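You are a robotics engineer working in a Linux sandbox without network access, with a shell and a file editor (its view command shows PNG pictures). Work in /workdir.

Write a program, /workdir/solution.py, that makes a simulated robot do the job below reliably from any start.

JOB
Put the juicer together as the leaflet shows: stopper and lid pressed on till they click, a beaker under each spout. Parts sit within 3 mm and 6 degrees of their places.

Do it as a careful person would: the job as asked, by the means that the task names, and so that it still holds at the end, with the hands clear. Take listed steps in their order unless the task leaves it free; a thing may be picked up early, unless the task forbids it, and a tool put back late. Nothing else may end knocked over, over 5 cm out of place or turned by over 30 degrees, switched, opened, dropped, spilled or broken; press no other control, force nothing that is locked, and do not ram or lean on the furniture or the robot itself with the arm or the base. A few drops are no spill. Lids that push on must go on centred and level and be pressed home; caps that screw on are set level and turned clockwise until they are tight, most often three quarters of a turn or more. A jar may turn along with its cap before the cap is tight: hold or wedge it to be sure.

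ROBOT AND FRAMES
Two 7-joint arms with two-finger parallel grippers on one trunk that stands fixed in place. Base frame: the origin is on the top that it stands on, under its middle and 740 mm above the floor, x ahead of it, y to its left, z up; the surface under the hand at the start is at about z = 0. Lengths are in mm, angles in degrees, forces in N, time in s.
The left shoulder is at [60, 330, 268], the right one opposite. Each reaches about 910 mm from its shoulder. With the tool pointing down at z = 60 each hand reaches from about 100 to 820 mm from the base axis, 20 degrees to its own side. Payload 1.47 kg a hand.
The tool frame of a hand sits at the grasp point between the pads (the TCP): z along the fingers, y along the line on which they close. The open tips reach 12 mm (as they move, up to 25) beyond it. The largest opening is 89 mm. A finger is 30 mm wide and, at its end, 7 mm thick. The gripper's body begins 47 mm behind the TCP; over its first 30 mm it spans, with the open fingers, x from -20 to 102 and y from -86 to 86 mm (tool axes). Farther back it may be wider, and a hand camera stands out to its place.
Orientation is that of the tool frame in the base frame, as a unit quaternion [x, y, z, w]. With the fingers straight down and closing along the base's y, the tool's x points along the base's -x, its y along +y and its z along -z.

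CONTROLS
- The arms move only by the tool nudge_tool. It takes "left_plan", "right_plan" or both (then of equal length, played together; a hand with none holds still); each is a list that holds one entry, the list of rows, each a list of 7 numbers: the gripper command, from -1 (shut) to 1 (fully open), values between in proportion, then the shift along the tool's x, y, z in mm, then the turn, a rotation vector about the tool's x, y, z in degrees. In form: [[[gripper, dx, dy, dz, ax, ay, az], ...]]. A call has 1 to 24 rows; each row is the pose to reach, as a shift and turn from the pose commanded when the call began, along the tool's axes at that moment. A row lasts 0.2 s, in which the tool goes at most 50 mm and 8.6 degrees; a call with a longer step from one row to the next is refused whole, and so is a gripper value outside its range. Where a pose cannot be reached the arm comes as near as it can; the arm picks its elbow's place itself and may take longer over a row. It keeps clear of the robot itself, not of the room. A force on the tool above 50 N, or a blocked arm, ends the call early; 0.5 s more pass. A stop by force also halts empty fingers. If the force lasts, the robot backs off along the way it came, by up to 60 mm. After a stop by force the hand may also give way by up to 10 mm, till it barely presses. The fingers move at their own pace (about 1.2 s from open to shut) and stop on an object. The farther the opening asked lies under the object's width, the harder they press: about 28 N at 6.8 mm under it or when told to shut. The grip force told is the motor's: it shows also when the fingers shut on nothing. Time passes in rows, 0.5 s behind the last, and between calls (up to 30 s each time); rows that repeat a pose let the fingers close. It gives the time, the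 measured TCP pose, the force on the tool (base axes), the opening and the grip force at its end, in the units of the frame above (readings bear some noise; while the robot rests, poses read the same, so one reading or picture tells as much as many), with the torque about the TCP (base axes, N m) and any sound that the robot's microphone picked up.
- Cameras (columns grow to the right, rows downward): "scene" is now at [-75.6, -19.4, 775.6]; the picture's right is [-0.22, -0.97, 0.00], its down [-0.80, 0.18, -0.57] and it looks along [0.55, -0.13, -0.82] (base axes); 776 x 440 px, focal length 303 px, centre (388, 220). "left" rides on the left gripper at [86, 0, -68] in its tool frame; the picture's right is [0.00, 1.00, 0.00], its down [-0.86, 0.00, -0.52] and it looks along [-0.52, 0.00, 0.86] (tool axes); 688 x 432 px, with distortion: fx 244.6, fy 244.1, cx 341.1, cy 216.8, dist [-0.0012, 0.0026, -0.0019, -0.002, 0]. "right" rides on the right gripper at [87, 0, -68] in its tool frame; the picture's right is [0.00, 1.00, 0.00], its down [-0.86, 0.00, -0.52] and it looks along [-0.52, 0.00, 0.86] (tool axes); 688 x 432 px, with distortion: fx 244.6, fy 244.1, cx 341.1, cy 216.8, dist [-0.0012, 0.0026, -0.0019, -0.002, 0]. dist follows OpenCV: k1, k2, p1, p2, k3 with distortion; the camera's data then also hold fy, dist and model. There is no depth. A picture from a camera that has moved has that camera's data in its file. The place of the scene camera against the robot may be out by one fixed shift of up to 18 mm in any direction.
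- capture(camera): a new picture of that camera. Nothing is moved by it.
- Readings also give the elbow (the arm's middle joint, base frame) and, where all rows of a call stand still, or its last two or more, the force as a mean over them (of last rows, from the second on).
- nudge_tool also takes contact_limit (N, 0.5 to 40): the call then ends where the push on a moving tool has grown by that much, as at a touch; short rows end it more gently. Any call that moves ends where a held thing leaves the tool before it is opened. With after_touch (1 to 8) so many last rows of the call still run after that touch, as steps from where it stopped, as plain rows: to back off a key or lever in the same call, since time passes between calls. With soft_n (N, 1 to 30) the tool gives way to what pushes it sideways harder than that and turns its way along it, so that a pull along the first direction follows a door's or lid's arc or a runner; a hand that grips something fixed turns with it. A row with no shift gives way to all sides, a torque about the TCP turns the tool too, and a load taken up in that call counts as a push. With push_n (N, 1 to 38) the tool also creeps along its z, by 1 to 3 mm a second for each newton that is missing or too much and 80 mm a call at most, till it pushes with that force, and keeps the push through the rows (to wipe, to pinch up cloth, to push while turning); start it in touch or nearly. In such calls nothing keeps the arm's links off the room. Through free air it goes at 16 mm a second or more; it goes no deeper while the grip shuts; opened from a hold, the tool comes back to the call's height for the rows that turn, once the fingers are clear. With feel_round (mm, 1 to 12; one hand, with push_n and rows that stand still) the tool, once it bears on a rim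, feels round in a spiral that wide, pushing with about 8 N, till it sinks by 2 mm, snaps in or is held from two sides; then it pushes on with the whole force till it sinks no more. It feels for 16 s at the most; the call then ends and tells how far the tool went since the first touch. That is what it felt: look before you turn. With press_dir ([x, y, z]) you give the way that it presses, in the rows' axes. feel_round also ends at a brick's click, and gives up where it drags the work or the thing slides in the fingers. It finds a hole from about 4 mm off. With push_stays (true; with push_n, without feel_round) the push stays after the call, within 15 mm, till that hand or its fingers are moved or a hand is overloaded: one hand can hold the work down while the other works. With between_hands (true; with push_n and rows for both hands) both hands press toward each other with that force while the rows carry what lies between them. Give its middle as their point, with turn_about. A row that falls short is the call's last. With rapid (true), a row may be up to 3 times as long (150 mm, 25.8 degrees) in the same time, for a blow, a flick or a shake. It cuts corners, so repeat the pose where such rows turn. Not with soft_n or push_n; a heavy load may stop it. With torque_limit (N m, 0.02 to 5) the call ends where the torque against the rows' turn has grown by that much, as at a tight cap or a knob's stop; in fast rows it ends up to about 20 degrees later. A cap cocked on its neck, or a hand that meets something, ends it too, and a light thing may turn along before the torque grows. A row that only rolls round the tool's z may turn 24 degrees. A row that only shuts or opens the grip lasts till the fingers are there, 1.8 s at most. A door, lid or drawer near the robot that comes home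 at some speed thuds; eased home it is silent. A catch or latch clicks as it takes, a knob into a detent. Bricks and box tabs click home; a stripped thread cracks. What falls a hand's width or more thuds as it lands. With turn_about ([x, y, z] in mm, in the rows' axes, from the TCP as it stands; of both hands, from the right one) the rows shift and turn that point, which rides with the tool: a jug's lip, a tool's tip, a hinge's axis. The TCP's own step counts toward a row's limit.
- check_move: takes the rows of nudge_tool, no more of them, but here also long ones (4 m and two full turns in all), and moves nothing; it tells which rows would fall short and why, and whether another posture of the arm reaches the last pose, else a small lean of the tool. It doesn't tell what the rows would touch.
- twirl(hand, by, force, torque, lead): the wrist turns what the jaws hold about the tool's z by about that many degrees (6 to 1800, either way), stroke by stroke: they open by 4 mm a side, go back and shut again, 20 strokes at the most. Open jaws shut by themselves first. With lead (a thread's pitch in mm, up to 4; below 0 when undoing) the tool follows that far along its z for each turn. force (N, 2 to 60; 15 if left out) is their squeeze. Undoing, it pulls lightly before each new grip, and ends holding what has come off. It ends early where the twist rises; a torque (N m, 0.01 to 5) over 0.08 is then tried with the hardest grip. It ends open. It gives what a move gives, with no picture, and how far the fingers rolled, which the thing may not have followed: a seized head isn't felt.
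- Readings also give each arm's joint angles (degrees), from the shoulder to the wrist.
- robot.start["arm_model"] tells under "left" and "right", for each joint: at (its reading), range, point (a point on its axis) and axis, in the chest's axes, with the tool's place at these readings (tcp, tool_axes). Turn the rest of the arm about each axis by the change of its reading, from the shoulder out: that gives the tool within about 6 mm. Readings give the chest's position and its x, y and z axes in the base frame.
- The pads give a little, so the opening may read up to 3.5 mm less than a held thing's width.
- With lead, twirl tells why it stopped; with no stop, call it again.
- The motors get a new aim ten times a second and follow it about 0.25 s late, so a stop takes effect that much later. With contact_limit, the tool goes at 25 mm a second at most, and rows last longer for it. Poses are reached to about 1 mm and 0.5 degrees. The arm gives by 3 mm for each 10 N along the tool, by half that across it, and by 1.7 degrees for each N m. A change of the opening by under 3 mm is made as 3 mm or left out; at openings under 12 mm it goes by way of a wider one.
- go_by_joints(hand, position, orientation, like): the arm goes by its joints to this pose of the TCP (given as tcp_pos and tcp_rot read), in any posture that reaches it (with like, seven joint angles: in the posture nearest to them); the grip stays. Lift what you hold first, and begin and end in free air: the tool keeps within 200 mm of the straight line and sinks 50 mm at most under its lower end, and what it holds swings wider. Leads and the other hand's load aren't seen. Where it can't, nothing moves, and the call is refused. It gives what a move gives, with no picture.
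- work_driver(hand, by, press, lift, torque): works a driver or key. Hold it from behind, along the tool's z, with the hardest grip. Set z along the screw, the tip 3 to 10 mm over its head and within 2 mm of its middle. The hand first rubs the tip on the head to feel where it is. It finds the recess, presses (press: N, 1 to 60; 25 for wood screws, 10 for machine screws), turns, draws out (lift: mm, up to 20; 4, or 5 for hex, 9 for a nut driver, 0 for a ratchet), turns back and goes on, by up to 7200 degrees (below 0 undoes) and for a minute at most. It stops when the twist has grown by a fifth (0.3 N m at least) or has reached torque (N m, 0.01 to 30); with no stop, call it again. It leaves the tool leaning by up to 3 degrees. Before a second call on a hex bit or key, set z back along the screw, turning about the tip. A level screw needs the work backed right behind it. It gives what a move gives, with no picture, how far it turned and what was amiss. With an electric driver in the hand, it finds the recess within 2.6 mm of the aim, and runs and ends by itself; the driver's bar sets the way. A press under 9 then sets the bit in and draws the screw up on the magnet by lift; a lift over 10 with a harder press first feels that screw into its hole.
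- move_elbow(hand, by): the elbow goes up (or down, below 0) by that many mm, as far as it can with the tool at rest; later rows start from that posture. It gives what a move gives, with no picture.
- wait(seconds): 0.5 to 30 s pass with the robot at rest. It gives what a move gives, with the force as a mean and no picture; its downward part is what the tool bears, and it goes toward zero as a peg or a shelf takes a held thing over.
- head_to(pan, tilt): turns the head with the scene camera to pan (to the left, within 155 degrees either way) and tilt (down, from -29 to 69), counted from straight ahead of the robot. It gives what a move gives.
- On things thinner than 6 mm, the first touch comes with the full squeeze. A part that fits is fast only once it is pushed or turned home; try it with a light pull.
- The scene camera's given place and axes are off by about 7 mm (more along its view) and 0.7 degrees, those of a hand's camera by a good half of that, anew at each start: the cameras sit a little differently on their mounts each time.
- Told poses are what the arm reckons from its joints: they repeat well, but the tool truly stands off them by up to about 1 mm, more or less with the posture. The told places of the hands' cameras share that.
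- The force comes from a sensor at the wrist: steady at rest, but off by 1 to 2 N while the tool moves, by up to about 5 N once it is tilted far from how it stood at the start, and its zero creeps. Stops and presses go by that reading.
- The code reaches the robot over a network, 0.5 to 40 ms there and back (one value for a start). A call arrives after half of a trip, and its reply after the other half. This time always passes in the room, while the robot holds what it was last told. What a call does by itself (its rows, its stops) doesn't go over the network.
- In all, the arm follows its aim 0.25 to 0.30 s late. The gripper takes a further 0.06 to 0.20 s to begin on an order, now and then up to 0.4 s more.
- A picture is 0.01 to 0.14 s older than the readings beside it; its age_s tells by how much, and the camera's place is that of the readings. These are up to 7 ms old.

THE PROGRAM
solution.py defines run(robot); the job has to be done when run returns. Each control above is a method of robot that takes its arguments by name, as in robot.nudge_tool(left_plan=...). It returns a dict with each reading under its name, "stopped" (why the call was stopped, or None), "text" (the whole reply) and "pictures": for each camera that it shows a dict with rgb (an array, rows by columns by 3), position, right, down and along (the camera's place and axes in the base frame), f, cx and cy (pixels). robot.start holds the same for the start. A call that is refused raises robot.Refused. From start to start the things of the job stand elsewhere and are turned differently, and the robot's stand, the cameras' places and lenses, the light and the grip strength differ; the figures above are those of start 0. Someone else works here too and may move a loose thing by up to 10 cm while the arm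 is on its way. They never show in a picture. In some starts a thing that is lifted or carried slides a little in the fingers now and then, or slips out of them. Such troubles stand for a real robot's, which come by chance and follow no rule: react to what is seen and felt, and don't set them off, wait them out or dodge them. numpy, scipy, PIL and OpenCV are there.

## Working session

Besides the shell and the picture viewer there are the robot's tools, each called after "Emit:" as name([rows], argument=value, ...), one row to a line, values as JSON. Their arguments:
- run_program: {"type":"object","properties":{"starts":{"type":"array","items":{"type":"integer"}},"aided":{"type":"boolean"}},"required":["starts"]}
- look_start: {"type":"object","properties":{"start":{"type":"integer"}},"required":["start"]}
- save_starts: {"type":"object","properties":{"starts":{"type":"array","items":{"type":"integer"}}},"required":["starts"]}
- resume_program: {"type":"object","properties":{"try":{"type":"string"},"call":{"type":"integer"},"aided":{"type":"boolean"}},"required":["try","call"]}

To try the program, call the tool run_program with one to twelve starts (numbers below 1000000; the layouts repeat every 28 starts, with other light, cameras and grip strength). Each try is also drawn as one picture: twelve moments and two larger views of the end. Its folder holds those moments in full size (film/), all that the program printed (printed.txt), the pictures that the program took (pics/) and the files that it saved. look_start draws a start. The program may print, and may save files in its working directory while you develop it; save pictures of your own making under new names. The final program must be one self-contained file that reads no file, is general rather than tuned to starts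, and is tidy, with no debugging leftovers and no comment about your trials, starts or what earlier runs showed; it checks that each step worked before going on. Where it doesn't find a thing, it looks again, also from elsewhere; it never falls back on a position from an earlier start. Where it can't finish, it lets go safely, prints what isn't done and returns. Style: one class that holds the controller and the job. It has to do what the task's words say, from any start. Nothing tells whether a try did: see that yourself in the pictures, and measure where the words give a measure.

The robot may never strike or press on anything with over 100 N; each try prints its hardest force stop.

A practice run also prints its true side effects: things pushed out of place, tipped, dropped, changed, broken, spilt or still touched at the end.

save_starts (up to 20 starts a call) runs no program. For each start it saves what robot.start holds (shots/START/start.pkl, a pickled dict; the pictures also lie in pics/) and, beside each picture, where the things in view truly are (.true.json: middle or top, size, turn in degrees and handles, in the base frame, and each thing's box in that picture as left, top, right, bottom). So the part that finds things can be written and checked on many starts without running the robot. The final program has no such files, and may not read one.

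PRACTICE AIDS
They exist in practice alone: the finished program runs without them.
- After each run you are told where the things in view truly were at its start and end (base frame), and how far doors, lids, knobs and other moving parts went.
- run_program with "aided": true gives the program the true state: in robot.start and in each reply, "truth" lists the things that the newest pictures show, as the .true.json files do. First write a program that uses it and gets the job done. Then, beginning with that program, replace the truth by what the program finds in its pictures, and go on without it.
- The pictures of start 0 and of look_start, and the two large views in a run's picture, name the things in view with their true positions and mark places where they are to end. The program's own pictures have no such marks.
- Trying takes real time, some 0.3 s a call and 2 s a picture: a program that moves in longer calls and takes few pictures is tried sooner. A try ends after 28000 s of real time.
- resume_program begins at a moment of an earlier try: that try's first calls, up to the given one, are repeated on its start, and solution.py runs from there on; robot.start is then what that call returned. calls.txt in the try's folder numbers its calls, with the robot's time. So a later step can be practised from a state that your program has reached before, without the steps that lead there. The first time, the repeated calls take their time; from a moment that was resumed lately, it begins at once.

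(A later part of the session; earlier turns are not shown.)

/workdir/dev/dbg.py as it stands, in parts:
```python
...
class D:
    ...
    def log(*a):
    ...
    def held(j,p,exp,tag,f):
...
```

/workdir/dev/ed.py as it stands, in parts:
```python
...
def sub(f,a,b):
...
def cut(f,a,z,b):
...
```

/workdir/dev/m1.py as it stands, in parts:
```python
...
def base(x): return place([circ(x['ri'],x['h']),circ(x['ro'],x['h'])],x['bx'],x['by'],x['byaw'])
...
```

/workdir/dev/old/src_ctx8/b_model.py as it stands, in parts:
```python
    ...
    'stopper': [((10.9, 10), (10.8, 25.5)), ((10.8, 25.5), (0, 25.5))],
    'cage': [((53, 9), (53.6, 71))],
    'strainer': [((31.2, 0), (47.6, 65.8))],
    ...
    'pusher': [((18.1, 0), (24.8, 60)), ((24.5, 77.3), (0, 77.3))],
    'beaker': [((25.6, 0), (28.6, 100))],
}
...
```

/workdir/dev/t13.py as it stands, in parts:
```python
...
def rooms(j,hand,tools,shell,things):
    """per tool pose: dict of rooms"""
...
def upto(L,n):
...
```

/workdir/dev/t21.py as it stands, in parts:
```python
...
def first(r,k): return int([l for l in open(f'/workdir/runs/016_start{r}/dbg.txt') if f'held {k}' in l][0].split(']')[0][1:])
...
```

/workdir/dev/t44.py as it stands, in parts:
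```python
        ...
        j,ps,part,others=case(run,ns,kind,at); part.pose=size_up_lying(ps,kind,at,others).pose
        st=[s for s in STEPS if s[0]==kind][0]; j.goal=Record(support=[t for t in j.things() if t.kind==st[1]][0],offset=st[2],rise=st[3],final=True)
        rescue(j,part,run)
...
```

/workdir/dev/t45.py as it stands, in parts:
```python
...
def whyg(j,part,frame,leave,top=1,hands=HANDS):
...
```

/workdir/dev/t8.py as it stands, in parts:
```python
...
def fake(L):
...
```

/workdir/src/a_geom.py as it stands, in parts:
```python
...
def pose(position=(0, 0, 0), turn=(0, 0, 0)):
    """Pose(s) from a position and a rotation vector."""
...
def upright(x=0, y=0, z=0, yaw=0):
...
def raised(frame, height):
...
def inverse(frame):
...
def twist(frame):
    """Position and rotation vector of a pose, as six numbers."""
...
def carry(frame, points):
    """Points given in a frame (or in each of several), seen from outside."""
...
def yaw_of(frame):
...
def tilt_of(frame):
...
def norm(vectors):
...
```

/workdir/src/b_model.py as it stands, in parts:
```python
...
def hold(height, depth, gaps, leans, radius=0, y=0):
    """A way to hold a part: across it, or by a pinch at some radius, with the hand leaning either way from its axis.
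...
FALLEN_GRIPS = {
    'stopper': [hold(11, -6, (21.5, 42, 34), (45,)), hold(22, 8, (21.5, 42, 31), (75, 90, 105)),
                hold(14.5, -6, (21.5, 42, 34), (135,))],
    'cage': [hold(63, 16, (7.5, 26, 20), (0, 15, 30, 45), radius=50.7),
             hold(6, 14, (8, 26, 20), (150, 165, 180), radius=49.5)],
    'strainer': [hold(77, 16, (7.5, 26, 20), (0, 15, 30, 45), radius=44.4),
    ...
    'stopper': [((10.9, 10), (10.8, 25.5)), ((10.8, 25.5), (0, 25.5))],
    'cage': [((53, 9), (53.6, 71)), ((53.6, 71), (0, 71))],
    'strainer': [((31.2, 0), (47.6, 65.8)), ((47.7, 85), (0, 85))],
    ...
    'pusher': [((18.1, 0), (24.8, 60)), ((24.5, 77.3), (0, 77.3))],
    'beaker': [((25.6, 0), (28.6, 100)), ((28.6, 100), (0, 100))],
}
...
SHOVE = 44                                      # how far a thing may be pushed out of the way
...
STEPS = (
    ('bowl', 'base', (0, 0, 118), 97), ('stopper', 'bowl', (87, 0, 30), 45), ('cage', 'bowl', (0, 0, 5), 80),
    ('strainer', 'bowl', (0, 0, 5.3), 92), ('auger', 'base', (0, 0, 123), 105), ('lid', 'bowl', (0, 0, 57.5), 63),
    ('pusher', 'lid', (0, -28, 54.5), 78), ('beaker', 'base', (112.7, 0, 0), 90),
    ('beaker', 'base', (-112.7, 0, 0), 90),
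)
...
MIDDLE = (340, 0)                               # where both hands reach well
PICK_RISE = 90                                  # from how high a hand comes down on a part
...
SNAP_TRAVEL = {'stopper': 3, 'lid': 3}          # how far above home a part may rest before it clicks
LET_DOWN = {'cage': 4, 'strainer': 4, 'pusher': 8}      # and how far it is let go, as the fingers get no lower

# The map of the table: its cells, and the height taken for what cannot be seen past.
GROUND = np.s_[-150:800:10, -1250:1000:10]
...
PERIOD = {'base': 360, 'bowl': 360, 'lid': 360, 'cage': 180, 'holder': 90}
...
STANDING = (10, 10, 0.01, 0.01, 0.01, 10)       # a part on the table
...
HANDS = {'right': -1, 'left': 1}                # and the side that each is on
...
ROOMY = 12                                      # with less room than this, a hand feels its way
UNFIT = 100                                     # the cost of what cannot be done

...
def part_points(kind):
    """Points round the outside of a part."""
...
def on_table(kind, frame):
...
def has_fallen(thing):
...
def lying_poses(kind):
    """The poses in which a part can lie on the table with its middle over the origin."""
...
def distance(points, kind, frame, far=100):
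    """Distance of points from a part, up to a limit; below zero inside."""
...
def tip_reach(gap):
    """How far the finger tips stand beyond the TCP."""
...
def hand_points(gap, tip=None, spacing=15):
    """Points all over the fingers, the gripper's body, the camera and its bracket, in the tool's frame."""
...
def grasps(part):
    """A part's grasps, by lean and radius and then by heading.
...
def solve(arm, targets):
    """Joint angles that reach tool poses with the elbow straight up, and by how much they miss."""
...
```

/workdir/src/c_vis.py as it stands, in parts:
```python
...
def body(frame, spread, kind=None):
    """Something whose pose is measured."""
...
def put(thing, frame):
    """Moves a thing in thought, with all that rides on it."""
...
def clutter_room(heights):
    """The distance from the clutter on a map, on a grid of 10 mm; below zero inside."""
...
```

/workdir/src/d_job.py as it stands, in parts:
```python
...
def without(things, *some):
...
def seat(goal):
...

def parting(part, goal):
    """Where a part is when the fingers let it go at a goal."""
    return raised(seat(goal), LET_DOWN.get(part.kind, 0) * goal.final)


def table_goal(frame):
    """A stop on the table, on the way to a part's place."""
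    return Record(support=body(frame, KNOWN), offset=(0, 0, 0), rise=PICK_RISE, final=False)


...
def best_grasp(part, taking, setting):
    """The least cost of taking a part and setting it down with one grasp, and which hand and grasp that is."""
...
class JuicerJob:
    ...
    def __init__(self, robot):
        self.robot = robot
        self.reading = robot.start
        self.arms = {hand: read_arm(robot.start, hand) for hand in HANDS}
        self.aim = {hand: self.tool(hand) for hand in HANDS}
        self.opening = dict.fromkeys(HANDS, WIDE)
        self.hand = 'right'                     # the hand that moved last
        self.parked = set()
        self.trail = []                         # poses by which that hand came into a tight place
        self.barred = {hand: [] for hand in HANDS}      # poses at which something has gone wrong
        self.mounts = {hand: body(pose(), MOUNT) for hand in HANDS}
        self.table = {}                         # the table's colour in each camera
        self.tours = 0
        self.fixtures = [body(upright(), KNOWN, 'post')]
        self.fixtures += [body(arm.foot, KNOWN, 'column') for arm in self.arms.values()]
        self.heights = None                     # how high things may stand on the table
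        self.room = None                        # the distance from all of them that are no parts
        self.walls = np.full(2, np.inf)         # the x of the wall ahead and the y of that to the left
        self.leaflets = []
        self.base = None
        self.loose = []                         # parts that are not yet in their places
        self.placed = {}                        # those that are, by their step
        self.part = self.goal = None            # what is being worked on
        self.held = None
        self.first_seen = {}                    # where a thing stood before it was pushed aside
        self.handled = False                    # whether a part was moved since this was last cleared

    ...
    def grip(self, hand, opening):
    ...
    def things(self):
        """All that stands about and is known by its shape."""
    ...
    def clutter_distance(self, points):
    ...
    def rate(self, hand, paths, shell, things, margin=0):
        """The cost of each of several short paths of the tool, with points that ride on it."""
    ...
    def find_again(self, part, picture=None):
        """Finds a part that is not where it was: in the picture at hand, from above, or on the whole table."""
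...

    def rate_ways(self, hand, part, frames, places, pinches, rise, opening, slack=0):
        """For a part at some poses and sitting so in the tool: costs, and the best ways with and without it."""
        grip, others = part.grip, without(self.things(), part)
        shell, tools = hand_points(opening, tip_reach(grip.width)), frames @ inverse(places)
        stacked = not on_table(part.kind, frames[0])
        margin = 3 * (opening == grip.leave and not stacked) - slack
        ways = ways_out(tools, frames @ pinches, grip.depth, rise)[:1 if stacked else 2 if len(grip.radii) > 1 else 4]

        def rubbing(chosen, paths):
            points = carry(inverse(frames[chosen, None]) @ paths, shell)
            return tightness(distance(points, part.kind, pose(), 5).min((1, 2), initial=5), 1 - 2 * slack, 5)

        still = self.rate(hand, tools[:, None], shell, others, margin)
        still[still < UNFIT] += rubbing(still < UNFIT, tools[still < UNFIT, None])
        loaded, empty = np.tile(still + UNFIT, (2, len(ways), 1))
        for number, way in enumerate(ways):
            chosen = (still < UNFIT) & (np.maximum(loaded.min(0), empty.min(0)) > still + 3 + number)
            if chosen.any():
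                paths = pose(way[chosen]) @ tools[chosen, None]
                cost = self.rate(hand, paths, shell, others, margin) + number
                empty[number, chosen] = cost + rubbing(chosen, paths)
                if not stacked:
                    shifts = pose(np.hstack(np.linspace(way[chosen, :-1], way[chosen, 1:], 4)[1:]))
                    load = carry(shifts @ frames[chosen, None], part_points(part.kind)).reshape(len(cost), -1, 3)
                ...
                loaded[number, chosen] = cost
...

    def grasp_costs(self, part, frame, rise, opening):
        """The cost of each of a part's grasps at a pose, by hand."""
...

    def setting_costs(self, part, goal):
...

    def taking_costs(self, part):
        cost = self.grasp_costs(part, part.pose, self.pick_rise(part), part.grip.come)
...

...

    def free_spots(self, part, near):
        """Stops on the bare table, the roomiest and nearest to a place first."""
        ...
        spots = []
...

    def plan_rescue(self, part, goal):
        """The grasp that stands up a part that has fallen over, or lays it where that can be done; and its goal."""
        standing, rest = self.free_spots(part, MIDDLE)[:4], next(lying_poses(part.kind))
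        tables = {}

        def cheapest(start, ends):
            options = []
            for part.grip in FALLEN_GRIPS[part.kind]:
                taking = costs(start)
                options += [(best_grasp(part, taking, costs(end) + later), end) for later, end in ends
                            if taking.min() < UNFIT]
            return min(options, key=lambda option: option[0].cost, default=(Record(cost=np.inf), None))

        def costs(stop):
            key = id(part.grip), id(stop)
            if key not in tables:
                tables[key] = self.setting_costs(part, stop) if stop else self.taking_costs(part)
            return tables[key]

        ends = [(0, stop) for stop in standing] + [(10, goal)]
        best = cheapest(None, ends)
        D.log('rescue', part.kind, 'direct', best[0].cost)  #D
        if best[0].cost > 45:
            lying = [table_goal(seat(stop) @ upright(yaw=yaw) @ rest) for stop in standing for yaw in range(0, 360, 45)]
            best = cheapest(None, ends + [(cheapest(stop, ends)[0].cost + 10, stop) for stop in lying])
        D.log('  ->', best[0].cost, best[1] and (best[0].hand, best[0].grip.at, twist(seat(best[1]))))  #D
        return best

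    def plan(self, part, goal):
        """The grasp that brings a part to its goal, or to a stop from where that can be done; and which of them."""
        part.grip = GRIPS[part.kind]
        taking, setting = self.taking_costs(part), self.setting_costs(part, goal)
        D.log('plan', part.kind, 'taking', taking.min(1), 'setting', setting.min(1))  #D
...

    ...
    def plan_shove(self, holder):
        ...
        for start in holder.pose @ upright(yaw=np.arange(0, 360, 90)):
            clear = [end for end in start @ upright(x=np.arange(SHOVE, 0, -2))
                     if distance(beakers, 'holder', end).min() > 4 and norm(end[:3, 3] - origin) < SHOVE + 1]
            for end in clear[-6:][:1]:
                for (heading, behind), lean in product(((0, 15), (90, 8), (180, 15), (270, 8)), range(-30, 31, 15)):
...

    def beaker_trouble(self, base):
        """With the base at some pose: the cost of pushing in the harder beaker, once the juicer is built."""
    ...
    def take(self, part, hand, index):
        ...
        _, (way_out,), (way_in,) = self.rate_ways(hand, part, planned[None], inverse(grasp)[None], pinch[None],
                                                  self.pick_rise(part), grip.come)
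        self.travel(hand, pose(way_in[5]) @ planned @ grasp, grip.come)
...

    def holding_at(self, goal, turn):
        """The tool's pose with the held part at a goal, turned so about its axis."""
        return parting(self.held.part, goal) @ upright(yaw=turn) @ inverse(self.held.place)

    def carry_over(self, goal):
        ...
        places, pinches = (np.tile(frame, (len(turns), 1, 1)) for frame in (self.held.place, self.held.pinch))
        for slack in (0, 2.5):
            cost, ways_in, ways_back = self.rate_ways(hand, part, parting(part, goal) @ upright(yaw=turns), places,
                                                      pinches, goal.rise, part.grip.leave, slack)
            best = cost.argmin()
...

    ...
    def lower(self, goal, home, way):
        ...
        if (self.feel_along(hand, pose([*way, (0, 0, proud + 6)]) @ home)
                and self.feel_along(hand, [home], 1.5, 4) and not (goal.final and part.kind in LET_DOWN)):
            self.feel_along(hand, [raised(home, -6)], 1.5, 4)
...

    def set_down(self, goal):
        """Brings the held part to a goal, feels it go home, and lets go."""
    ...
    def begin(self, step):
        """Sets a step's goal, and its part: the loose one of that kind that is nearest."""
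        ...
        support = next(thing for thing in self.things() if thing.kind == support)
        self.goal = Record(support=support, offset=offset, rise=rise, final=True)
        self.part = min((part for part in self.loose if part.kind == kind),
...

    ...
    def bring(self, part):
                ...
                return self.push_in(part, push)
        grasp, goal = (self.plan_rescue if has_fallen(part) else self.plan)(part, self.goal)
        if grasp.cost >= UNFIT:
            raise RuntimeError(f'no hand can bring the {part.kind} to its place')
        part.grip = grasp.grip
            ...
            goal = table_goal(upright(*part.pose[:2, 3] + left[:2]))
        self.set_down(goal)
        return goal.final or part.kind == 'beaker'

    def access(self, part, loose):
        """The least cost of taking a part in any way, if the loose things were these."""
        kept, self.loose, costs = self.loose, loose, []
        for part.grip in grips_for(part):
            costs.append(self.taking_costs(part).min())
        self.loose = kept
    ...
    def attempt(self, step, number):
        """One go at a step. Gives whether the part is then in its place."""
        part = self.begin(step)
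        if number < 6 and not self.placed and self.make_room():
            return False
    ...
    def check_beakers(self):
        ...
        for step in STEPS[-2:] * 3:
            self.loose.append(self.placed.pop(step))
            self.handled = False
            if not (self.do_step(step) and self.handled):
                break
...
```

```bash
cd /workdir && cat dev/t45.py; cat dev/t8.py; cat dev/t19.py; cat dev/t41.py
```

```text
from t40 import *
def whyg(j,part,frame,leave,top=1,hands=HANDS):
    o=grasps(part); g=part.grip; shell=hand_points(g.leave if leave else g.come,tip_reach(g.width)); T=frame@o.tools
    rub=distance(carry(o.tools,shell),part.kind,pose(),20).min(1)-1
    for hand in hands:
        R=rooms(j,hand,T,shell,without(j.things(),part)); R['self']=rub; M=np.array(list(R.values())); w=M.min(0)
        for i in np.argsort(-w)[:top]: print('     ',hand[0],'lean',o.leans[i],'down',round(180-tilt_of(T[i])),{k:round(float(v[i])) for k,v in R.items() if v[i]<6})
def table(j,part,stops):
    for part.grip in FALLEN_GRIPS[part.kind]:
        o=grasps(part); print('  grip',part.grip.at[2])
        for name,stop in stops:
            c=j.setting_costs(part,stop) if stop else j.taking_costs(part); c=c.min(0)
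            print('    ',name,{int(l):round(c[o.leans==l].min()) for l in part.grip.leans if c[o.leans==l].min()<UNFIT})
            if c.min()>=UNFIT: whyg(j,part,seat(stop) if stop else part.pose,bool(stop),hands=['right'] if stop else HANDS)
if __name__=='__main__':
  if sys.argv[1]=='real':
    for run,ns,kind,at in CASES[2:]:
        j,ps,part,others=case(run,ns,kind,at); part.pose=size_up_lying(ps,kind,at,others).pose; print(kind)
        table(j,part,[('take',None)])
  else:
    for kind in sys.argv[1:]:
        j,part=upto(3,[s[0] for s in STEPS].index(kind)); j.loose=[part]; j.base.pose=upright(500,600); j.placed={}; j.heights[:]=0; j.room=clutter_room(j.heights); j.leaflets=[]
        R=list(lying_poses(kind)); print(kind); part.pose=upright(400,-330)@R[-1]
        table(j,part,[('take last rest',None),('stand',table_goal(upright(400,-330))),('lie-x',table_goal(upright(400,-330,0,180)@R[0])),('lie+y',table_goal(upright(400,-330,0,90)@R[0]))])
from dv import *
import dv
np.set_printoptions(precision=0,legacy='1.25')
V='-v' in sys.argv
class D:
    log=staticmethod(lambda *a: V and print('      ',*a))
dv.D=D
class R: pass
def fake(L):
    r=R(); r.start=TR.start(L); j=JuicerJob(r); T=true_things(L)
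    j.base=[t for t in T if t.kind=='base'][0]; j.loose=without(T,j.base)
    G=np.moveaxis(np.mgrid[GROUND],0,-1); H=np.zeros(G.shape[:2])
    for t in TR.things(L):
        if t['name']=='stopper holder': j.loose.append(body(upright(*t['centre'][:2],0,t['yaw']),STANDING,'holder'))
        elif t['name']=='leaflet': j.leaflets.append(body(upright(*t['centre'][:2],0,t['yaw']+90)@upright(-96.5)@LEANING,STANDING,'leaflet'))
        elif t['name'] not in NAMES:
            l=(np.dstack([G,0*H])-[*t['centre'][:2],0])@upright(yaw=t['yaw'])[:3,:3]
            m=(abs(l[...,0])<t['size'][0]/2+8)&(abs(l[...,1])<t['size'][1]/2+8); H[m]=np.maximum(H[m],np.clip((l[m][:,1]/t['size'][1]+0.5),0,1)*t['size'][2]+10 if t['name']=='leaflet' else t['foot_top_z'][1]+10)
    H[footprints(j.things()+j.fixtures,20)]=0; j.heights=H; j.walls=[745,895 if L==7 else 995]; j.room=clutter_room(H)
    real=[f for f in sorted(glob.glob('/workdir/runs/*/map1.pkl')) if int(f.split('start')[1].split('/')[0])%28==L]
    if real: j.heights,w=pickle.load(open(real[-1],"rb"))[:2]; j.walls[0]=np.ravel(w)[0]; j.heights[footprints(j.leaflets,20)]=0; j.room=clutter_room(j.heights)
    j.real=bool(real); return j
if __name__=='__main__':
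  for L in [int(a) for a in sys.argv[1:] if a!='-v']:
    j=fake(L); out=[]; t0=time.time()
    j.begin(STEPS[0])
    for p in j.holders():
        q=j.plan_shove(p)
        if q: out.append(f'SHOVE{q.hand[0]}{q.cost:.0f}{(q.end-p.pose)[:2,3]}'); p.pose=q.end
    out.append(f'T{j.beaker_trouble(j.base.pose):.0f}'); q=j.plan_shift()
    if q: out.append(f'SHIFT{q.hand[0]}{q.cost:.0f}{(q.end-j.base.pose)[:2,3]}'); j.base.pose=q.end; out.append(f"T{j.beaker_trouble(q.end):.0f}")
    for p in without(j.loose,j.part,*j.holders()):
        if apart(p,j.base)<450 and j.built_in(p):
            stop=j.free_spots(p,MIDDLE)[0]; g,goal=j.plan(p,stop); out.append(f'EARLY {p.kind}{g.cost:.0f}{seat(goal)[:2,3]}'); p.pose=seat(goal)
    for st in STEPS:
        part=j.begin(st); o=st[0][:4]+':'
        for n in range(3):
            try:
                if part.kind=='beaker' and norm(part.pose[:2,3]-seat(j.goal)[:2,3])<120:
                    p=j.plan_push(part,part.pose[:3,3])
                    if p.cost<UNFIT: o+=f'PUSH{p.hand[0]}{p.cost:.0f}'; j.hand=p.hand; break
                g,goal=j.plan(part,j.goal); o+="XXXX"*int(g.cost>=UNFIT); o+=f'{g.hand[0]}{g.cost:.0f}/{grasps(part).leans[g.index]}'; j.hand=g.hand
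                if goal.final: break
                o+='>'; part.pose=seat(goal)
            except RuntimeError as e: o+='XXXXX'; break
        out.append(o); part.pose=seat(j.goal); j.loose=without(j.loose,part); j.placed[st]=part
    print(L,'R'*j.real,*out,f'{time.time()-t0:.0f}s',flush=True)
    import resource; print('  MB',resource.getrusage(0).ru_maxrss//1024) if V else 0
from t13 import *
def state(run,n):
    P,L=pickle.load(open(f'/workdir/runs/{run}/log.pkl','rb')); e=[p for p in P if p['n']<=n][-1]
    j=fake(int(run.split('start')[1])%28); T=[body(f,STANDING,k) for k,f in e['things']]
    j.base=[t for t in T if t.kind=='base'][0]; j.leaflets=[t for t in T if t.kind=='leaflet']; j.loose=without(T,j.base,*j.leaflets)
    j.heights,w,_,j.arms=pickle.load(open(f'/workdir/runs/{run}/map1.pkl','rb')); j.walls[0]=np.ravel(w)[0]; j.room=clutter_room(j.heights)
    return j,e,L
if __name__=='__main__':
    j,e,L=state('016_start62',556)
    for l in L:
        if 553<=l[0]<=567:
            R=rooms(j,'right',l[6][None],hand_points(56),j.things()); print(l[0],l[6][:3,3],np.array(l[4]),l[5],{k:round(float(v[0])) for k,v in R.items() if v[0]<25})
    mont([overlay(runpic('016_start62',n),[j.base],full=True,size=688,draw=False) for n in (555,561,569,595)])
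import pickle,sys,numpy as np
np.set_printoptions(precision=1,suppress=True,linewidth=200,legacy='1.25')
run,a,b=sys.argv[1],int(sys.argv[2]),int(sys.argv[3])
P,L=pickle.load(open(f'/workdir/runs/{run}/log.pkl','rb'))
for l in L:
    if a<=l[0]<=b: print(l[0],l[1][0],l[6][:3,3],'err',l[3],'F',np.array(l[5]))
```

```bash
cd /workdir/dev && cat > t48.py <<'E'
from t45 import *
for d in ((0,0),(10.3,22.8),(14,31),(18.1,40.1),(20,40)):
    j=fake(7); j.base.pose=upright(*d)@j.base.pose
    st=STEPS[0]; part=j.begin(st); part.pose=seat(j.goal); j.loose=without(j.loose,part); j.placed[st]=part
    part=j.begin(STEPS[1]); t0=time.time(); c=j.setting_costs(part,j.goal); o=grasps(part)
    print(d,j.base.pose[:2,3],seat(j.goal)[:3,3],{int(l):round(c[0][o.leans==l].min()) for l in part.grip.leans},round(time.time()-t0,1),'T',round(j.beaker_trouble(j.base.pose)))
    whyg(j,part,seat(j.goal),True,top=4,hands=['right'])
E
OMP_NUM_THREADS=1 python3 t48.py
```

```text
(0, 0) [ 199.4 -488.8] [ 148.2 -418.4  148. ] {-45: 213, -30: 11, -15: 234, 0: 312, 15: 235, 30: 233, 45: 223} 0.1 T 107
      r lean -30 down 30 {'h.bowl-488': 0, 'self': 4}
      r lean -30 down 30 {'h.bowl-488': 0, 'self': 4}
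      r lean -30 down 30 {'h.bowl-488': 0, 'self': 4}
      r lean -45 down 45 {'h.bowl-488': -1, 'self': 4}
(10.3, 22.8) [ 209.7 -466. ] [ 158.5 -395.6  148. ] {-45: 214, -30: 17, -15: 258, 0: 312, 15: 307, 30: 226, 45: 217} 0.1 T 22
      r lean -30 down 30 {'h.bowl-466': 0, 'h.sh': 3, 'self': 4}
      r lean -30 down 30 {'h.bowl-466': 0, 'self': 4}
      r lean -45 down 45 {'h.bowl-466': -1, 'self': 4}
      r lean -30 down 30 {'h.bowl-466': 0, 'h.sh': -1, 'h.col': 4, 'self': 4}
(14, 31) [ 213.4 -457.8] [ 162.2 -387.4  148. ] {-45: 214, -30: 19, -15: 265, 0: 312, 15: 307, 30: 243, 45: 222} 0.1 T 19
      r lean -30 down 30 {'h.bowl-457': 0, 'h.sh': 0, 'h.col': 6, 'self': 4}
      r lean -30 down 30 {'h.bowl-457': 0, 'h.sh': 5, 'self': 4}
      r lean -45 down 45 {'h.bowl-457': -1, 'self': 4}
      r lean -45 down 45 {'h.bowl-457': -2, 'self': 4}
(18.1, 40.1) [ 217.5 -448.7] [ 166.3 -378.3  148. ] {-45: 132, -30: 217, -15: 268, 0: 323, 15: 308, 30: 217, 45: 243} 0.1 T 15
      r lean -45 down 45 {'h.bowl-448': 2, 'h.sh': 0, 'h.col': 2, 'self': 4}
      r lean -30 down 30 {'h.bowl-448': 0, 'h.sh': 3, 'self': 4}
      r lean -45 down 45 {'h.bowl-448': -1, 'self': 4}
      r lean -30 down 30 {'h.bowl-448': 0, 'h.sh': -2, 'h.col': 4, 'self': 4}
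(20, 40) [ 219.4 -448.8] [ 168.2 -378.4  148. ] {-45: 129, -30: 19, -15: 262, 0: 323, 15: 308, 30: 216, 45: 242} 0.1 T 12
      r lean -45 down 45 {'h.bowl-448': 2, 'h.sh': 2, 'h.col': 3, 'self': 4}
      r lean -30 down 30 {'h.bowl-448': 0, 'h.sh': 0, 'h.col': 6, 'self': 4}
      r lean -30 down 30 {'h.bowl-448': 0, 'h.sh': 5, 'self': 4}
      r lean -45 down 45 {'h.bowl-448': -1, 'self': 4}
```

```bash
cd /workdir && cat dev/ed.py && PYTHONPATH=dev python3 - <<'E'
from ed import *
sub(B,"hold(14.5, -6, (21.5, 42, 34), (135,))],","hold(6.5, 14, (21.5, 42, 34), (135,))],")
sub(B,"    'cage': [((53, 9), (53.6, 71)), ((53.6, 71), (0, 71))],","    'cage': [((53, 9), (53.6, 71))],")
sub(B,"    'beaker': [((25.6, 0), (28.6, 100)), ((28.6, 100), (0, 100))],","    'beaker': [((25.6, 0), (28.6, 100))],")
sub(B,"""LET_DOWN = {'cage': 4, 'strainer': 4, 'pusher': 8}      # and how far it is let go, as the fingers get no lower
""","""LET_DOWN = {'cage': 4, 'strainer': 4, 'pusher': 8}      # and how far it is let go, as the fingers get no lower
LAID_DOWN = {'stopper': 8}                      # the same where it is laid on its side
""")
sub(J,"    return raised(seat(goal), LET_DOWN.get(part.kind, 0) * goal.final)","    return raised(seat(goal), goal.drop)")
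sub(J,"def parting(part, goal):","def parting(goal):")
s=open(J).read().replace("parting(part, goal)","parting(goal)").replace("parting(self.held.part, goal)","parting(goal)"); open(J,'w').write(s)
sub(J,"def table_goal(frame):","def table_goal(frame, drop=0):")
sub(J,"rise=PICK_RISE, final=False)","rise=PICK_RISE, drop=drop, final=False)")
sub(J,"offset=offset, rise=rise, final=True)","offset=offset, rise=rise, drop=LET_DOWN.get(kind, 0), final=True)")
sub(J," and not (goal.final and part.kind in LET_DOWN)):"," and not goal.drop):")
cut(J,"        standing, rest = self.free_spots(part, MIDDLE)[:4]","        D.log('rescue'","""        standing, rest, setting = self.free_spots(part, MIDDLE)[:4], next(lying_poses(part.kind)), {}

        def cheapest(frame, ends):
            options = []
            for part.grip in FALLEN_GRIPS[part.kind]:
                taking = self.taking_costs(part, frame)
                for later, end in ends if taking.min() < UNFIT else ():
                    key = id(part.grip), id(end)
                    if key not in setting:
                        setting[key] = self.setting_costs(part, end)
                    options.append((best_grasp(part, taking, setting[key] + later), end))
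            return min(options, key=lambda option: option[0].cost, default=(Record(cost=np.inf), None))

        ends = [(0, stop) for stop in standing] + [(10, goal)]
        best = cheapest(part.pose, ends)
""")
sub(J,"""            lying = [table_goal(seat(stop) @ upright(yaw=yaw) @ rest) for stop in standing for yaw in range(0, 360, 45)]
            best = cheapest(None, ends + [(cheapest(stop, ends)[0].cost + 10, stop) for stop in lying])
""","""            lying = [table_goal(seat(stop) @ upright(yaw=yaw) @ rest, LAID_DOWN.get(part.kind, 0))
                     for stop in standing for yaw in range(0, 360, 45)]
            best = cheapest(part.pose, ends + [(cheapest(seat(stop), ends)[0].cost + 10, stop) for stop in lying])
""")
cut(J,"    def taking_costs(self, part):","    def free_spots","""    def taking_costs(self, part, frame):
        cost = self.grasp_costs(part, frame, self.pick_rise(part.kind, frame), part.grip.come)
        return cost + [[2 * (hand != self.hand)] for hand in HANDS]

    def pick_rise(self, kind, frame):
        return PICK_RISE if on_table(kind, frame) else self.goal.rise

""")
sub(J,"self.taking_costs(part), self.setting_costs","self.taking_costs(part, part.pose), self.setting_costs")
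sub(J,"self.pick_rise(part), grip.come)","self.pick_rise(part.kind, planned), grip.come)")
sub(J,"self.taking_costs(part).min())","self.taking_costs(part, part.pose).min())")
# slack
sub(J,"rise, opening, slack=0):","rise, opening):")
sub(J,"not stacked) - slack\n","not stacked) - self.slack\n")
sub(J,"1 - 2 * slack, 5)","1 - 2 * self.slack, 5)")
sub(J,"        for slack in (0, 2.5):\n","        for self.slack in SLACKS:\n")
sub(J,"pinches, goal.rise, part.grip.leave, slack)","pinches, goal.rise, part.grip.leave)")
sub(J,"""        grasp, goal = (self.plan_rescue if has_fallen(part) else self.plan)(part, self.goal)
        if grasp.cost >= UNFIT:
            raise""","""        for self.slack in SLACKS[:2]:
            grasp, goal = (self.plan_rescue if has_fallen(part) else self.plan)(part, self.goal)
            if grasp.cost < UNFIT:
                break
        else:
            raise""")
sub(J,"        self.held = None\n        self.first_seen","        self.held = None\n        self.slack = 0                          # by how much the usual distances are cut, where nothing else will do\n        self.first_seen")
sub(J,'''        part = self.begin(step)
        if number < 6''','''        part, self.slack = self.begin(step), 0
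        if number < 6''')
sub(B,"UNFIT = 100 ","SLACKS = (0, 2, 3.5)                            # by how much distances may be cut in a tight spot\nUNFIT = 100 ")
sub(J,"""            self.loose.append(self.placed.pop(step))
""","""            self.loose.append(self.placed.pop(step))
            put(self.loose[-1], self.base.pose @ pose(step[2]))
""")
sub(J,"start @ upright(x=np.arange(SHOVE, 0, -2))","start @ upright(x=np.arange(SHOVE - 4, 0, -2))")
sub(J,"norm(end[:3, 3] - origin) < SHOVE + 1]","norm(end[:3, 3] - origin) < SHOVE]")
sub(J,"clear[-6:][:1]","clear[-4:][:1]")
E
cd dev; sed -i 's/j.taking_costs(part)/j.taking_costs(part,part.pose)/' t45.py; sed -i 's/rise=st\[3\],final=True/rise=st[3],drop=LET_DOWN.get(kind,0),final=True/' t44.py
sed -i 's/    whyg(j.*$/    j.slack=2; c=j.setting_costs(part,j.goal); print({int(l):round(c[0][o.leans==l].min()) for l in part.grip.leans})/' t48.py
export OMP_NUM_THREADS=1; (python3 t48.py; python3 t44.py real) > /tmp/a.txt 2>&1 & python3 t44.py 1 10 stopper; wait; cat /tmp/a.txt
```

```text
A,B,C,J=('/workdir/src/'+f for f in ('a_geom.py','b_model.py','c_vis.py','d_job.py'))
def sub(f,a,b):
    s=open(f).read(); assert s.count(a)==1,(f,a,s.count(a)); open(f,'w').write(s.replace(a,b))
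def cut(f,a,z,b):
    s=open(f).read(); assert s.count(a)==1,(f,a,s.count(a)); i=s.index(a); k=s.index(z,i+1); open(f,'w').write(s[:i]+b+s[k:])
L13 [ 308. -322.] rest1 stopper XXX251 11s
L14 [ 627. -358.] rest0 stopper r23 z22/-75>F 1s
L2 [ 378. -324.] rest1 stopper XXX248 10s
L0 [ 400. -196.] rest0 stopper r20 z22/90>F 1s
L25 [325. 152.] rest0 stopper XXXinf 13s
L5 [376. -85.] rest1 stopper XXX256 17s
L25 [427. 198.] rest1 stopper XXX246 15s
L7 [ 370. -510.] rest0 stopper XXX223 20s
L21 [ 407. -250.] rest0 stopper XXXinf 15s
L23 [ 574. -266.] rest0 stopper r31 z11/-45>F 2s
(0, 0) [ 199.4 -488.8] [ 148.2 -418.4  148. ] {-45: 213, -30: 11, -15: 234, 0: 312, 15: 235, 30: 233, 45: 223} 0.1 T 107
{-45: 11, -30: 7, -15: 230, 0: 312, 15: 230, 30: 230, 45: 220}
(10.3, 22.8) [ 209.7 -466. ] [ 158.5 -395.6  148. ] {-45: 214, -30: 17, -15: 258, 0: 312, 15: 307, 30: 226, 45: 217} 0.1 T 22
{-45: 13, -30: 10, -15: 251, 0: 312, 15: 307, 30: 223, 45: 231}
(14, 31) [ 213.4 -457.8] [ 162.2 -387.4  148. ] {-45: 214, -30: 19, -15: 265, 0: 312, 15: 307, 30: 243, 45: 222} 0.1 T 19
{-45: 13, -30: 12, -15: 258, 0: 312, 15: 307, 30: 240, 45: 225}
(18.1, 40.1) [ 217.5 -448.7] [ 166.3 -378.3  148. ] {-45: 132, -30: 217, -15: 268, 0: 323, 15: 308, 30: 217, 45: 243} 0.1 T 15
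{-45: 13, -30: 13, -15: 259, 0: 323, 15: 308, 30: 215, 45: 239}
(20, 40) [ 219.4 -448.8] [ 168.2 -378.4  148. ] {-45: 129, -30: 19, -15: 262, 0: 323, 15: 308, 30: 216, 45: 242} 0.1 T 12
{-45: 12, -30: 12, -15: 254, 0: 323, 15: 308, 30: 213, 45: 239}
020_start149 beaker r25 z40/-105>L r4 z80/75>S 49s
020_start152 stopper r26 z22/75>F 1s
020_start152 pusher XXXinf 31s
020_start140 strainer r72 z6/-90>L r1 z77/0>S 82s
```

```bash
cd /workdir/dev; export OMP_NUM_THREADS=1; cat > t46.py <<'E'
from t45 import *
kind=sys.argv[1]
j,part=upto(3,[s[0] for s in STEPS].index(kind)); j.loose=[part]; j.base.pose=upright(500,600); j.placed={}; j.heights[:]=0; j.room=clutter_room(j.heights); j.leaflets=[]
R=list(lying_poses(kind))
def sh(c): return {int(l):round(c[o.leans==l].min()) for l in part.grip.leans if c[o.leans==l].min()<UNFIT} or round(c.min())
for part.grip in FALLEN_GRIPS[kind]:
  o=grasps(part); print('grip',part.grip.at[2],'stand',sh(j.setting_costs(part,table_goal(upright(400,-330)))[0]),'last rest take',sh(j.taking_costs(part,upright(400,-330)@R[-1])[0]))
  for y in range(0,360,45):
    st=table_goal(upright(400,-330,0,y)@R[0],LAID_DOWN.get(kind,0)); print('  ',y,'set',sh(j.setting_costs(part,st)[0]),'take',sh(j.taking_costs(part,seat(st))[0]))
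  st=table_goal(upright(400,-330,0,180)@R[0],LAID_DOWN.get(kind,0)); whyg(j,part,parting(st),True,hands=['right'])
E
python3 t46.py stopper; python3 t46.py cage
```

```text
grip 11 stand 220 last rest take 300
   0 set 211 take 221
   45 set {-45: 10} take 221
   90 set {-45: 8} take 218
   135 set {-45: 8} take 218
   180 set {-45: 23} take 227
   225 set {-45: 8} take 218
   270 set {-45: 8} take 218
   315 set {-45: 10} take 221
      r lean -45 down 47 {'h.tab': 2, 'self': 5}
grip 22 stand 226 last rest take 221
   0 set {-105: 10, -90: 13, 75: 3, 90: 1, 105: 3} take {75: 9, 90: 6, 105: 9}
   45 set {-105: 3, -90: 1, -75: 8, 75: 3, 90: 1, 105: 3} take {-105: 9, -90: 6, 75: 9, 90: 6, 105: 9}
   90 set {-105: 3, -90: 1, -75: 3, 75: 3, 90: 1, 105: 3} take {-105: 9, -90: 6, -75: 9, 75: 9, 90: 6, 105: 9}
   135 set {-105: 3, -90: 1, -75: 3, 75: 3, 90: 1, 105: 6} take {-105: 9, -90: 6, -75: 9, 75: 9, 90: 6, 105: 12}
   180 set {-105: 3, -90: 1, -75: 5, 75: 11, 90: 13} take {-105: 9, -90: 6, -75: 11}
   225 set {-105: 3, -90: 1, -75: 3, 75: 3, 90: 1, 105: 6} take {-105: 9, -90: 6, -75: 9, 75: 9, 90: 6, 105: 12}
   270 set {-105: 3, -90: 1, -75: 3, 75: 3, 90: 1, 105: 3} take {-105: 9, -90: 6, -75: 9, 75: 9, 90: 6, 105: 9}
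   315 set {-105: 3, -90: 1, -75: 8, 75: 3, 90: 1, 105: 3} take {-105: 9, -90: 6, 75: 9, 90: 6, 105: 9}
      r lean -90 down 0 {'self': 4}
grip 6.5 stand 300 last rest take 218
   0 set 223 take 237
   45 set 215 take 228
   90 set 215 take 228
   135 set 217 take 223
   180 set 217 take 229
   225 set 217 take 223
   270 set 215 take 228
   315 set 215 take 228
      r lean -135 down 45 {'h.tab': -6, 'self': 5}
grip 63 stand {-45: 7, -30: 2, -15: 0, 0: 0, 15: 0, 30: 2, 45: 7} last rest take {-45: 25, 45: 18}
   0 set 125 take {-45: 25, 45: 18}
   45 set {-30: 11, -15: 9, 0: 6, 30: 14} take {-45: 15, -30: 4, -15: 2, 0: 1, 15: 2, 30: 4, 45: 9}
   90 set {-45: 15, -30: 4, -15: 7, 0: 6, 30: 14} take {-45: 6, -30: 2, -15: 2, 0: 1, 15: 2, 30: 4, 45: 9}
   135 set {-45: 15, -30: 4, 30: 14} take {-45: 6, -30: 2, -15: 2, 0: 1, 15: 2, 30: 4, 45: 9}
   180 set 115 take {-30: 13}
   225 set {-45: 15, -30: 4, 30: 14} take {-45: 6, -30: 2, -15: 2, 0: 1, 15: 2, 30: 4, 45: 9}
   270 set {-45: 15, -30: 4, -15: 7, 0: 6, 30: 14} take {-45: 6, -30: 2, -15: 2, 0: 1, 15: 2, 30: 4, 45: 9}
   315 set {-30: 11, -15: 9, 0: 6, 30: 14} take {-45: 15, -30: 4, -15: 2, 0: 1, 15: 2, 30: 4, 45: 9}
      r lean -30 down 97 {'self': 2}
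grip 6 stand 308 last rest take {150: 9}
   0 set 118 take {150: 9}
   45 set {-180: 5, 150: 4, 165: 7, 180: 5} take {-180: 0, -165: 2, -150: 5, 150: 3, 165: 2, 180: 0}
   90 set {-180: 4, 150: 3, 165: 6, 180: 4} take {-180: 0, -165: 2, -150: 5, 150: 2, 165: 2, 180: 0}
   135 set {-180: 4, 165: 8, 180: 4} take {-180: 0, -165: 2, -150: 5, 150: 5, 165: 2, 180: 0}
   180 set 244 take 238
   225 set {-180: 4, 165: 8, 180: 4} take {-180: 0, -165: 2, -150: 5, 150: 5, 165: 2, 180: 0}
   270 set {-180: 4, 150: 3, 165: 6, 180: 4} take {-180: 0, -165: 2, -150: 5, 150: 2, 165: 2, 180: 0}
   315 set {-180: 5, 150: 4, 165: 7, 180: 5} take {-180: 0, -165: 2, -150: 5, 150: 3, 165: 2, 180: 0}
      r lean -150 down 98 {'a.wall': -18, 'self': 5}
```

```bash
cd /workdir/dev; export OMP_NUM_THREADS=1; cat > t49.py <<'E'
from t45 import *
kind='stopper'; part=body(pose(),STANDING,kind); R=list(lying_poses(kind))
for part.grip in FALLEN_GRIPS[kind]:
    o=grasps(part); g=part.grip; sh=hand_points(g.come,tip_reach(g.width))
    for n,r in (('lie',R[0]),('upside',R[1]),('stand',pose())):
        P=carry(r@o.tools,sh); z=P[...,2].min(1); i=z.argmax(); print(g.at,n,'axis',r[:3,3],z[i].round(1),o.leans[i],sh[P[i,:,2].argmin()],(r@o.tools[i])[:3,3], 180-tilt_of(r@o.tools[i]))
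E
python3 t49.py
```

```text
(0, 0, 11) lie axis [-13.   0.  11.] 2.3 -45 [-15. -29.  25.] [17.9  0.  30.5] 45.369645061846995
(0, 0, 11) upside axis [-0.   0.  25.5] -138.2 -45 [ -38.  -50. -150.] [19.8  0.  -5.3] 134.99999999999997
(0, 0, 11) stand axis [0. 0. 0.] 2.5 45 [-15. -29.  25.] [19.8  0.  30.8] 45.0
(0, 0, 22) lie axis [-13.   0.  11.] 6.7 -90 [-15. -29.  25.] [ 9.1  0.  31.8] 0.36964506184796164
(0, 0, 22) upside axis [-0.   0.  25.5] -29.6 -105 [-60. -19. -75.] [20.3  0.   8.9] 74.99999999999999
(0, 0, 22) stand axis [0. 0. 0.] -11.1 75 [-60. -19. -75.] [20.3  0.  27.4] 74.99999999999999
(0, 0, 6.5) lie axis [-13.   0.  11.] -4.6 135 [-15. -29.  25.] [-19.1   0.   23.7] 44.630354938152976
(0, 0, 6.5) upside axis [-0.   0.  25.5] 3.4 -135 [-15. -29.  25.] [12.7  0.  31.7] 44.99999999999997
(0, 0, 6.5) stand axis [0. 0. 0.] -139.1 135 [ -38.  -50. -150.] [ -6.4 -11.   -6.2] 134.99999999999997
```

```bash
cd /workdir/dev; export OMP_NUM_THREADS=1; cat > t49.py <<'E'
from t45 import *
kind='stopper'
j,part=upto(3,[s[0] for s in STEPS].index(kind)); j.loose=[part]; j.base.pose=upright(500,600); j.placed={}; j.heights[:]=0; j.room=clutter_room(j.heights); j.leaflets=[]
R=list(lying_poses(kind)); part.grip=g=FALLEN_GRIPS[kind][0]; o=grasps(part); sh=hand_points(g.come,tip_reach(g.width))
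T=upright(400,-330,0,90)@R[0]@o.tools
c=j.rate('right',T[:,None],sh,[j.base]); print(c.round())
Rm=rooms(j,'right',T,sh,[j.base]); print({k:v[0].round(1) for k,v in Rm.items()})
print(j.room.min(),j.room.max(), j.room[50,90])
E
python3 t49.py
```

```text
[ 207.  118.  127.  136.  163.  215.  197.  419.  739. 1101. 1433. 1665. 1749. 1665. 1431. 1098.  737.  417.  197.  215.  163.  136.  213.  239.  229.  213. 1434. 1098.  737.  417.  197.  215.  163.
  141.  137.  130.  121.  130.  137.  141.  163.  215.  197.  419.  739. 1105.  220.  241.]
{'reach': -50, 'h.clut': 1061.5, 'h.base600': 149.0, 'h.tab': 0.3, 'h.wall': 226.0, 'h.sh': 217.6, 'h.post': 194.0, 'h.col': 162.0, 'h.ocol': 150.0, 'h.oarm': 470.0, 'a.clut': 1044.4, 'a.base600': 76.0, 'a.tab': 102.5, 'a.wall': 241.0, 'a.sh': 123.7, 'a.post': 126.0, 'a.col': 94.0, 'a.ocol': 82.0, 'a.oarm': 390.4}
10.0 2464.1833 [1034.5 1034.5 1034.6 1034.9 1035.2 1035.7 1036.2 1036.8 1037.5 1038.4 1039.3 1040.3 1041.4 1042.6 1043.9 1045.3 1046.8 1048.3 1050.  1051.8 1053.6 1055.6 1057.6 1059.7 1061.9 1064.2 1066.6 1069.1
 1071.7 1074.3 1077.1 1079.9 1082.8 1085.8 1088.9 1092.1 1095.3 1098.6 1102.  1105.5]
```

```bash
cd /workdir/dev; export OMP_NUM_THREADS=1; cat >> t49.py <<'E'
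print(j.arms['right'].limits.T)
for y in range(0,360,45):
    T=upright(400,-330,0,y)@R[0]@o.tools[:2]; q,m=solve(j.arms['right'],T); print(y,q[0],m,j.rate('right',T[:,None],sh,[j.base]), j.rate_ways('right',part,np.array([upright(400,-330,0,y)@R[0]]),inverse(o.tools[:1]),o.pinches[:1],90,42)[0])
E
python3 t49.py | tail -10
```

```text
[[-175. -116. -175.   -3. -175.  -95. -175.]
 [ 175.  118.  175.  181.  175.  178.  175.]]
0 [ -0.   34.3   0.  107.8  -0.   83.3 180. ] [0. 0.] [247.  219.4] [347.]
45 [ 15.2  28.9   0.  117.7 -21.4  75.7 163.6] [0. 0.] [217.5 120.6] [317.5]
90 [ 25.2  16.    0.  140.2 -48.9  58.6 154.8] [0. 0.] [207.5 118.1] [307.5]
135 [ 20.5   1.3   0.  162.1 -97.3  40.8 156.6] [0. 0.] [209.3 118.1] [309.3]
180 [ -0.   33.9   0.  177.8   0.  -77.    0. ] [0. 0.] [206.9 127. ] [306.9]
225 [ -20.5    1.3    0.   162.1   97.3   40.8 -156.6] [0. 0.] [209.3 240.3] [309.3]
270 [ -25.3   16.     0.   140.2   48.9   58.6 -154.8] [0. 0.] [207.5 239.1] [307.5]
315 [ -15.3   28.9    0.   117.7   21.4   75.7 -163.6] [0. 0.] [217.5 245. ] [317.5]
```

```bash
cd /workdir/dev; export OMP_NUM_THREADS=1; cat > t49.py <<'E'
from t45 import *
kind='stopper'
j,part=upto(3,[s[0] for s in STEPS].index(kind)); j.loose=[part]; j.base.pose=upright(500,600); j.placed={}; j.heights[:]=0; j.room=clutter_room(j.heights); j.leaflets=[]
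R=list(lying_poses(kind)); part.grip=g=FALLEN_GRIPS[kind][0]; o=grasps(part); sh=hand_points(g.leave,tip_reach(g.width))
T=upright(400,-330)@o.tools
for m in (0,3): print(j.rate('right',T[:,None],sh,[j.base],m).round())
Rm=rooms(j,'right',T,sh,[j.base]); print({k:v[36].round(1) for k,v in Rm.items()})
print(j.setting_costs(part,table_goal(upright(400,-330)))[0].round())
E
python3 t49.py
```

```text
[254. 123. 120. 120. 120. 120. 120. 120. 120. 120. 120. 120. 120. 120. 120. 120. 120. 120. 120. 120. 120. 120. 120. 123. 247. 235. 225. 217. 212. 209. 207. 207. 207. 209. 214. 228. 207. 228. 214.
 209. 207. 207. 207. 209. 212. 217. 225. 235.]
[254. 124. 120. 120. 120. 120. 120. 120. 120. 120. 120. 120. 120. 120. 120. 120. 120. 120. 120. 120. 120. 120. 120. 124. 247. 235. 225. 217. 212. 209. 207. 207. 207. 209. 214. 228. 207. 228. 214.
 209. 207. 207. 207. 209. 212. 217. 225. 235.]
{'reach': -50, 'h.clut': 974.9, 'h.base600': 149.0, 'h.tab': 0.5, 'h.wall': 274.0, 'h.sh': 139.1, 'h.post': 194.0, 'h.col': 99.3, 'h.ocol': 150.0, 'h.oarm': 526.3, 'a.clut': 939.3, 'a.base600': 76.0, 'a.tab': 97.6, 'a.wall': 330.2, 'a.sh': -10.4, 'a.post': 126.0, 'a.col': -48.0, 'a.ocol': 82.0, 'a.oarm': 498.0}
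[354. 224. 220. 220. 220. 220. 220. 220. 220. 220. 220. 220. 220. 220. 220. 220. 220. 220. 220. 220. 220. 220. 220. 224. 347. 335. 325. 317. 312. 309. 307. 307. 307. 309. 314. 328. 307. 328. 314.
 309. 307. 307. 307. 309. 312. 317. 325. 335.]
```

```bash
cd /workdir && PYTHONPATH=dev python3 - <<'E'
from ed import *
cut(B,"    'stopper': [hold(11,","    'cage': [hold(63, 16, (7.5","""    'stopper': [hold(17, 0, (21.5, 42, 34), (60,)), hold(22, 8, (21.5, 42, 31), (75, 90, 105)),
                hold(9.5, 12, (21.5, 42, 34), (150,))],
""")
sub(J,"""        self.set_down(goal)
        return goal.final""","""        self.set_down(goal)
        if has_fallen(part):
            self.find_again(part)
            return False
        return goal.final""")
E
cd dev; export OMP_NUM_THREADS=1; python3 t44.py 2 10 stopper > /tmp/a.txt 2>&1 & python3 t44.py 1 10 stopper; wait; cat /tmp/a.txt
```

```text
L13 [ 308. -322.] rest1 stopper XXX248 14s
L14 [ 627. -358.] rest0 stopper r23 z22/-75>F 1s
L2 [ 378. -324.] rest1 stopper XXX245 16s
L0 [ 400. -196.] rest0 stopper r20 z22/90>F 2s
L25 [325. 152.] rest0 stopper XXXinf 16s
L5 [376. -85.] rest1 stopper l59 z9.5/150>L l24 z22/-75>F 21s
L25 [427. 198.] rest1 stopper r48 z9.5/150>L r18 z17/60>S 13s
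L7 [ 370. -510.] rest0 stopper r38 z22/90>L l20 z17/60>S 17s
L21 [ 407. -250.] rest0 stopper XXXinf 13s
L23 [ 574. -266.] rest0 stopper r29 z17/-60>F 1s
L23 [ 551. -363.] rest0 stopper r29 z17/60>S 1s
L7 [ 436. -479.] rest1 stopper XXX267 15s
L5 [496.  -7.] rest0 stopper l26 z22/-75>F 1s
L18 [570. -21.] rest0 stopper r19 z22/-90>F 1s
L10 [399. -83.] rest0 stopper r35 z22/-105>F 1s
L10 [306. -53.] rest1 stopper r61 z9.5/150>L l29 z17/-60>F 25s
L15 [516. -78.] rest0 stopper r20 z17/60>S 1s
L19 [ 568. -189.] rest0 stopper r19 z22/-90>F 1s
L16 [ 598. -267.] rest0 stopper r20 z22/90>F 1s
L14 [ 616. -441.] rest0 stopper r20 z22/-90>F 2s
```

```bash
cd /workdir && PYTHONPATH=dev python3 - <<'E'
from ed import *
cut(J,"    def free_spots","    def plan_rescue",'''    def free_spots(self, part, near, count=5, spacing=70):
        """Stops on the bare table, the roomiest and nearest to a place first."""
        grid = np.mgrid[160:560:20, -700:500:20, 20:21].reshape(3, -1).T.astype(float)
        room = np.min([distance(grid, thing.kind, thing.pose, 200)
                       for thing in without(self.things(), part) + self.fixtures] + [self.clutter_distance(grid)], 0)
        room -= norm(part_points(part.kind)[:, :2]).max()
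        merit = np.where(room > 12, np.minimum(room, 70) - 0.2 * norm(grid[:, :2] - near), -np.inf)
        spots = []
        while len(spots) < count and np.isfinite(merit.max()):
            spots.append(grid[merit.argmax(), :2])
            merit[norm(grid[:, :2] - spots[-1]) < spacing] = -np.inf
        yaws = range(0, PERIOD.get(part.kind, 90), 90)
        return [table_goal(upright(*place, 0, yaw)) for place in spots for yaw in yaws]

''')
cut(J,"    def plan_rescue","    def plan(self",'''    def plan_rescue(self, part, goal):
        """The grasp that stands up a part that has fallen over, or lays it where that can be done; and its goal."""
        rest, setting = next(lying_poses(part.kind)), {}
        standing = [stop for stop in self.free_spots(part, MIDDLE, 8, 120) if yaw_of(seat(stop)) == 0]
        lying = [table_goal(seat(stop) @ upright(yaw=yaw) @ rest, LAID_DOWN.get(part.kind, 0))
                 for stop in standing for yaw in range(0, 360, 45)]

        def choices(frame, ends):
            """The best grasp from a pose to each of some ends, the cheapest first."""
            options = []
            for part.grip in FALLEN_GRIPS[part.kind]:
                taking = self.taking_costs(part, frame)
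                for end in ends if taking.min() < UNFIT else ():
                    key = id(part.grip), id(end)
                    if key not in setting:
                        setting[key] = self.setting_costs(part, end) + 10 * end.final
                    options.append((best_grasp(part, taking, setting[key]), end))
            return sorted(options + [(Record(cost=np.inf), None)], key=lambda option: option[0].cost)

        best = choices(part.pose, [goal] + standing)[0]
        D.log('rescue', part.kind, 'direct', best[0].cost)  #D
        for grasp, stop in choices(part.pose, lying) if best[0].cost > 45 else ():
            if grasp.cost + 10 < min(best[0].cost, UNFIT):
                grasp.cost = max(grasp.cost, choices(seat(stop), [goal] + standing)[0][0].cost) + 10
                best = min(best, (grasp, stop), key=lambda option: option[0].cost)
        D.log('  ->', best[0].cost, best[1] and (best[0].hand, best[0].grip.at, twist(seat(best[1]))))  #D
        return best

''')
E
cd dev; export OMP_NUM_THREADS=1; python3 t44.py 2 10 stopper > /tmp/a.txt 2>&1 & python3 t44.py 1 10 stopper; wait; cat /tmp/a.txt
```

```text
L13 [ 308. -322.] rest1 stopper r32 z9.5/150>L r21 z22/90>F 7s
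L14 [ 627. -358.] rest0 stopper r23 z22/-75>F 2s
L2 [ 378. -324.] rest1 stopper l35 z9.5/150>L l23 z22/-75>F 6s
L0 [ 400. -196.] rest0 stopper l19 z17/60>S 2s
L25 [325. 152.] rest0 stopper XXXinf 0s
L5 [376. -85.] rest1 stopper l33 z9.5/150>L r21 z17/60>S 13s
L25 [427. 198.] rest1 stopper r29 z9.5/150>L r19 z22/-90>F 6s
L7 [ 370. -510.] rest0 stopper r30 z22/90>L l20 z17/60>S 22s
L21 [ 407. -250.] rest0 stopper XXXinf 0s
L23 [ 574. -266.] rest0 stopper r29 z17/-60>F 1s
L23 [ 551. -363.] rest0 stopper r29 z17/60>S 2s
L7 [ 436. -479.] rest1 stopper r33 z9.5/150>L l21 z17/60>S 8s
L5 [496.  -7.] rest0 stopper l26 z22/-75>F 2s
L18 [570. -21.] rest0 stopper r19 z22/-90>F 1s
L10 [399. -83.] rest0 stopper r35 z22/-105>F 2s
L10 [306. -53.] rest1 stopper l36 z9.5/150>L r28 z22/-105>F 8s
L15 [516. -78.] rest0 stopper r18 z17/60>S 2s
L19 [ 568. -189.] rest0 stopper r19 z22/-90>F 2s
L16 [ 598. -267.] rest0 stopper r20 z22/90>F 1s
L14 [ 616. -441.] rest0 stopper r20 z22/-90>F 1s
```

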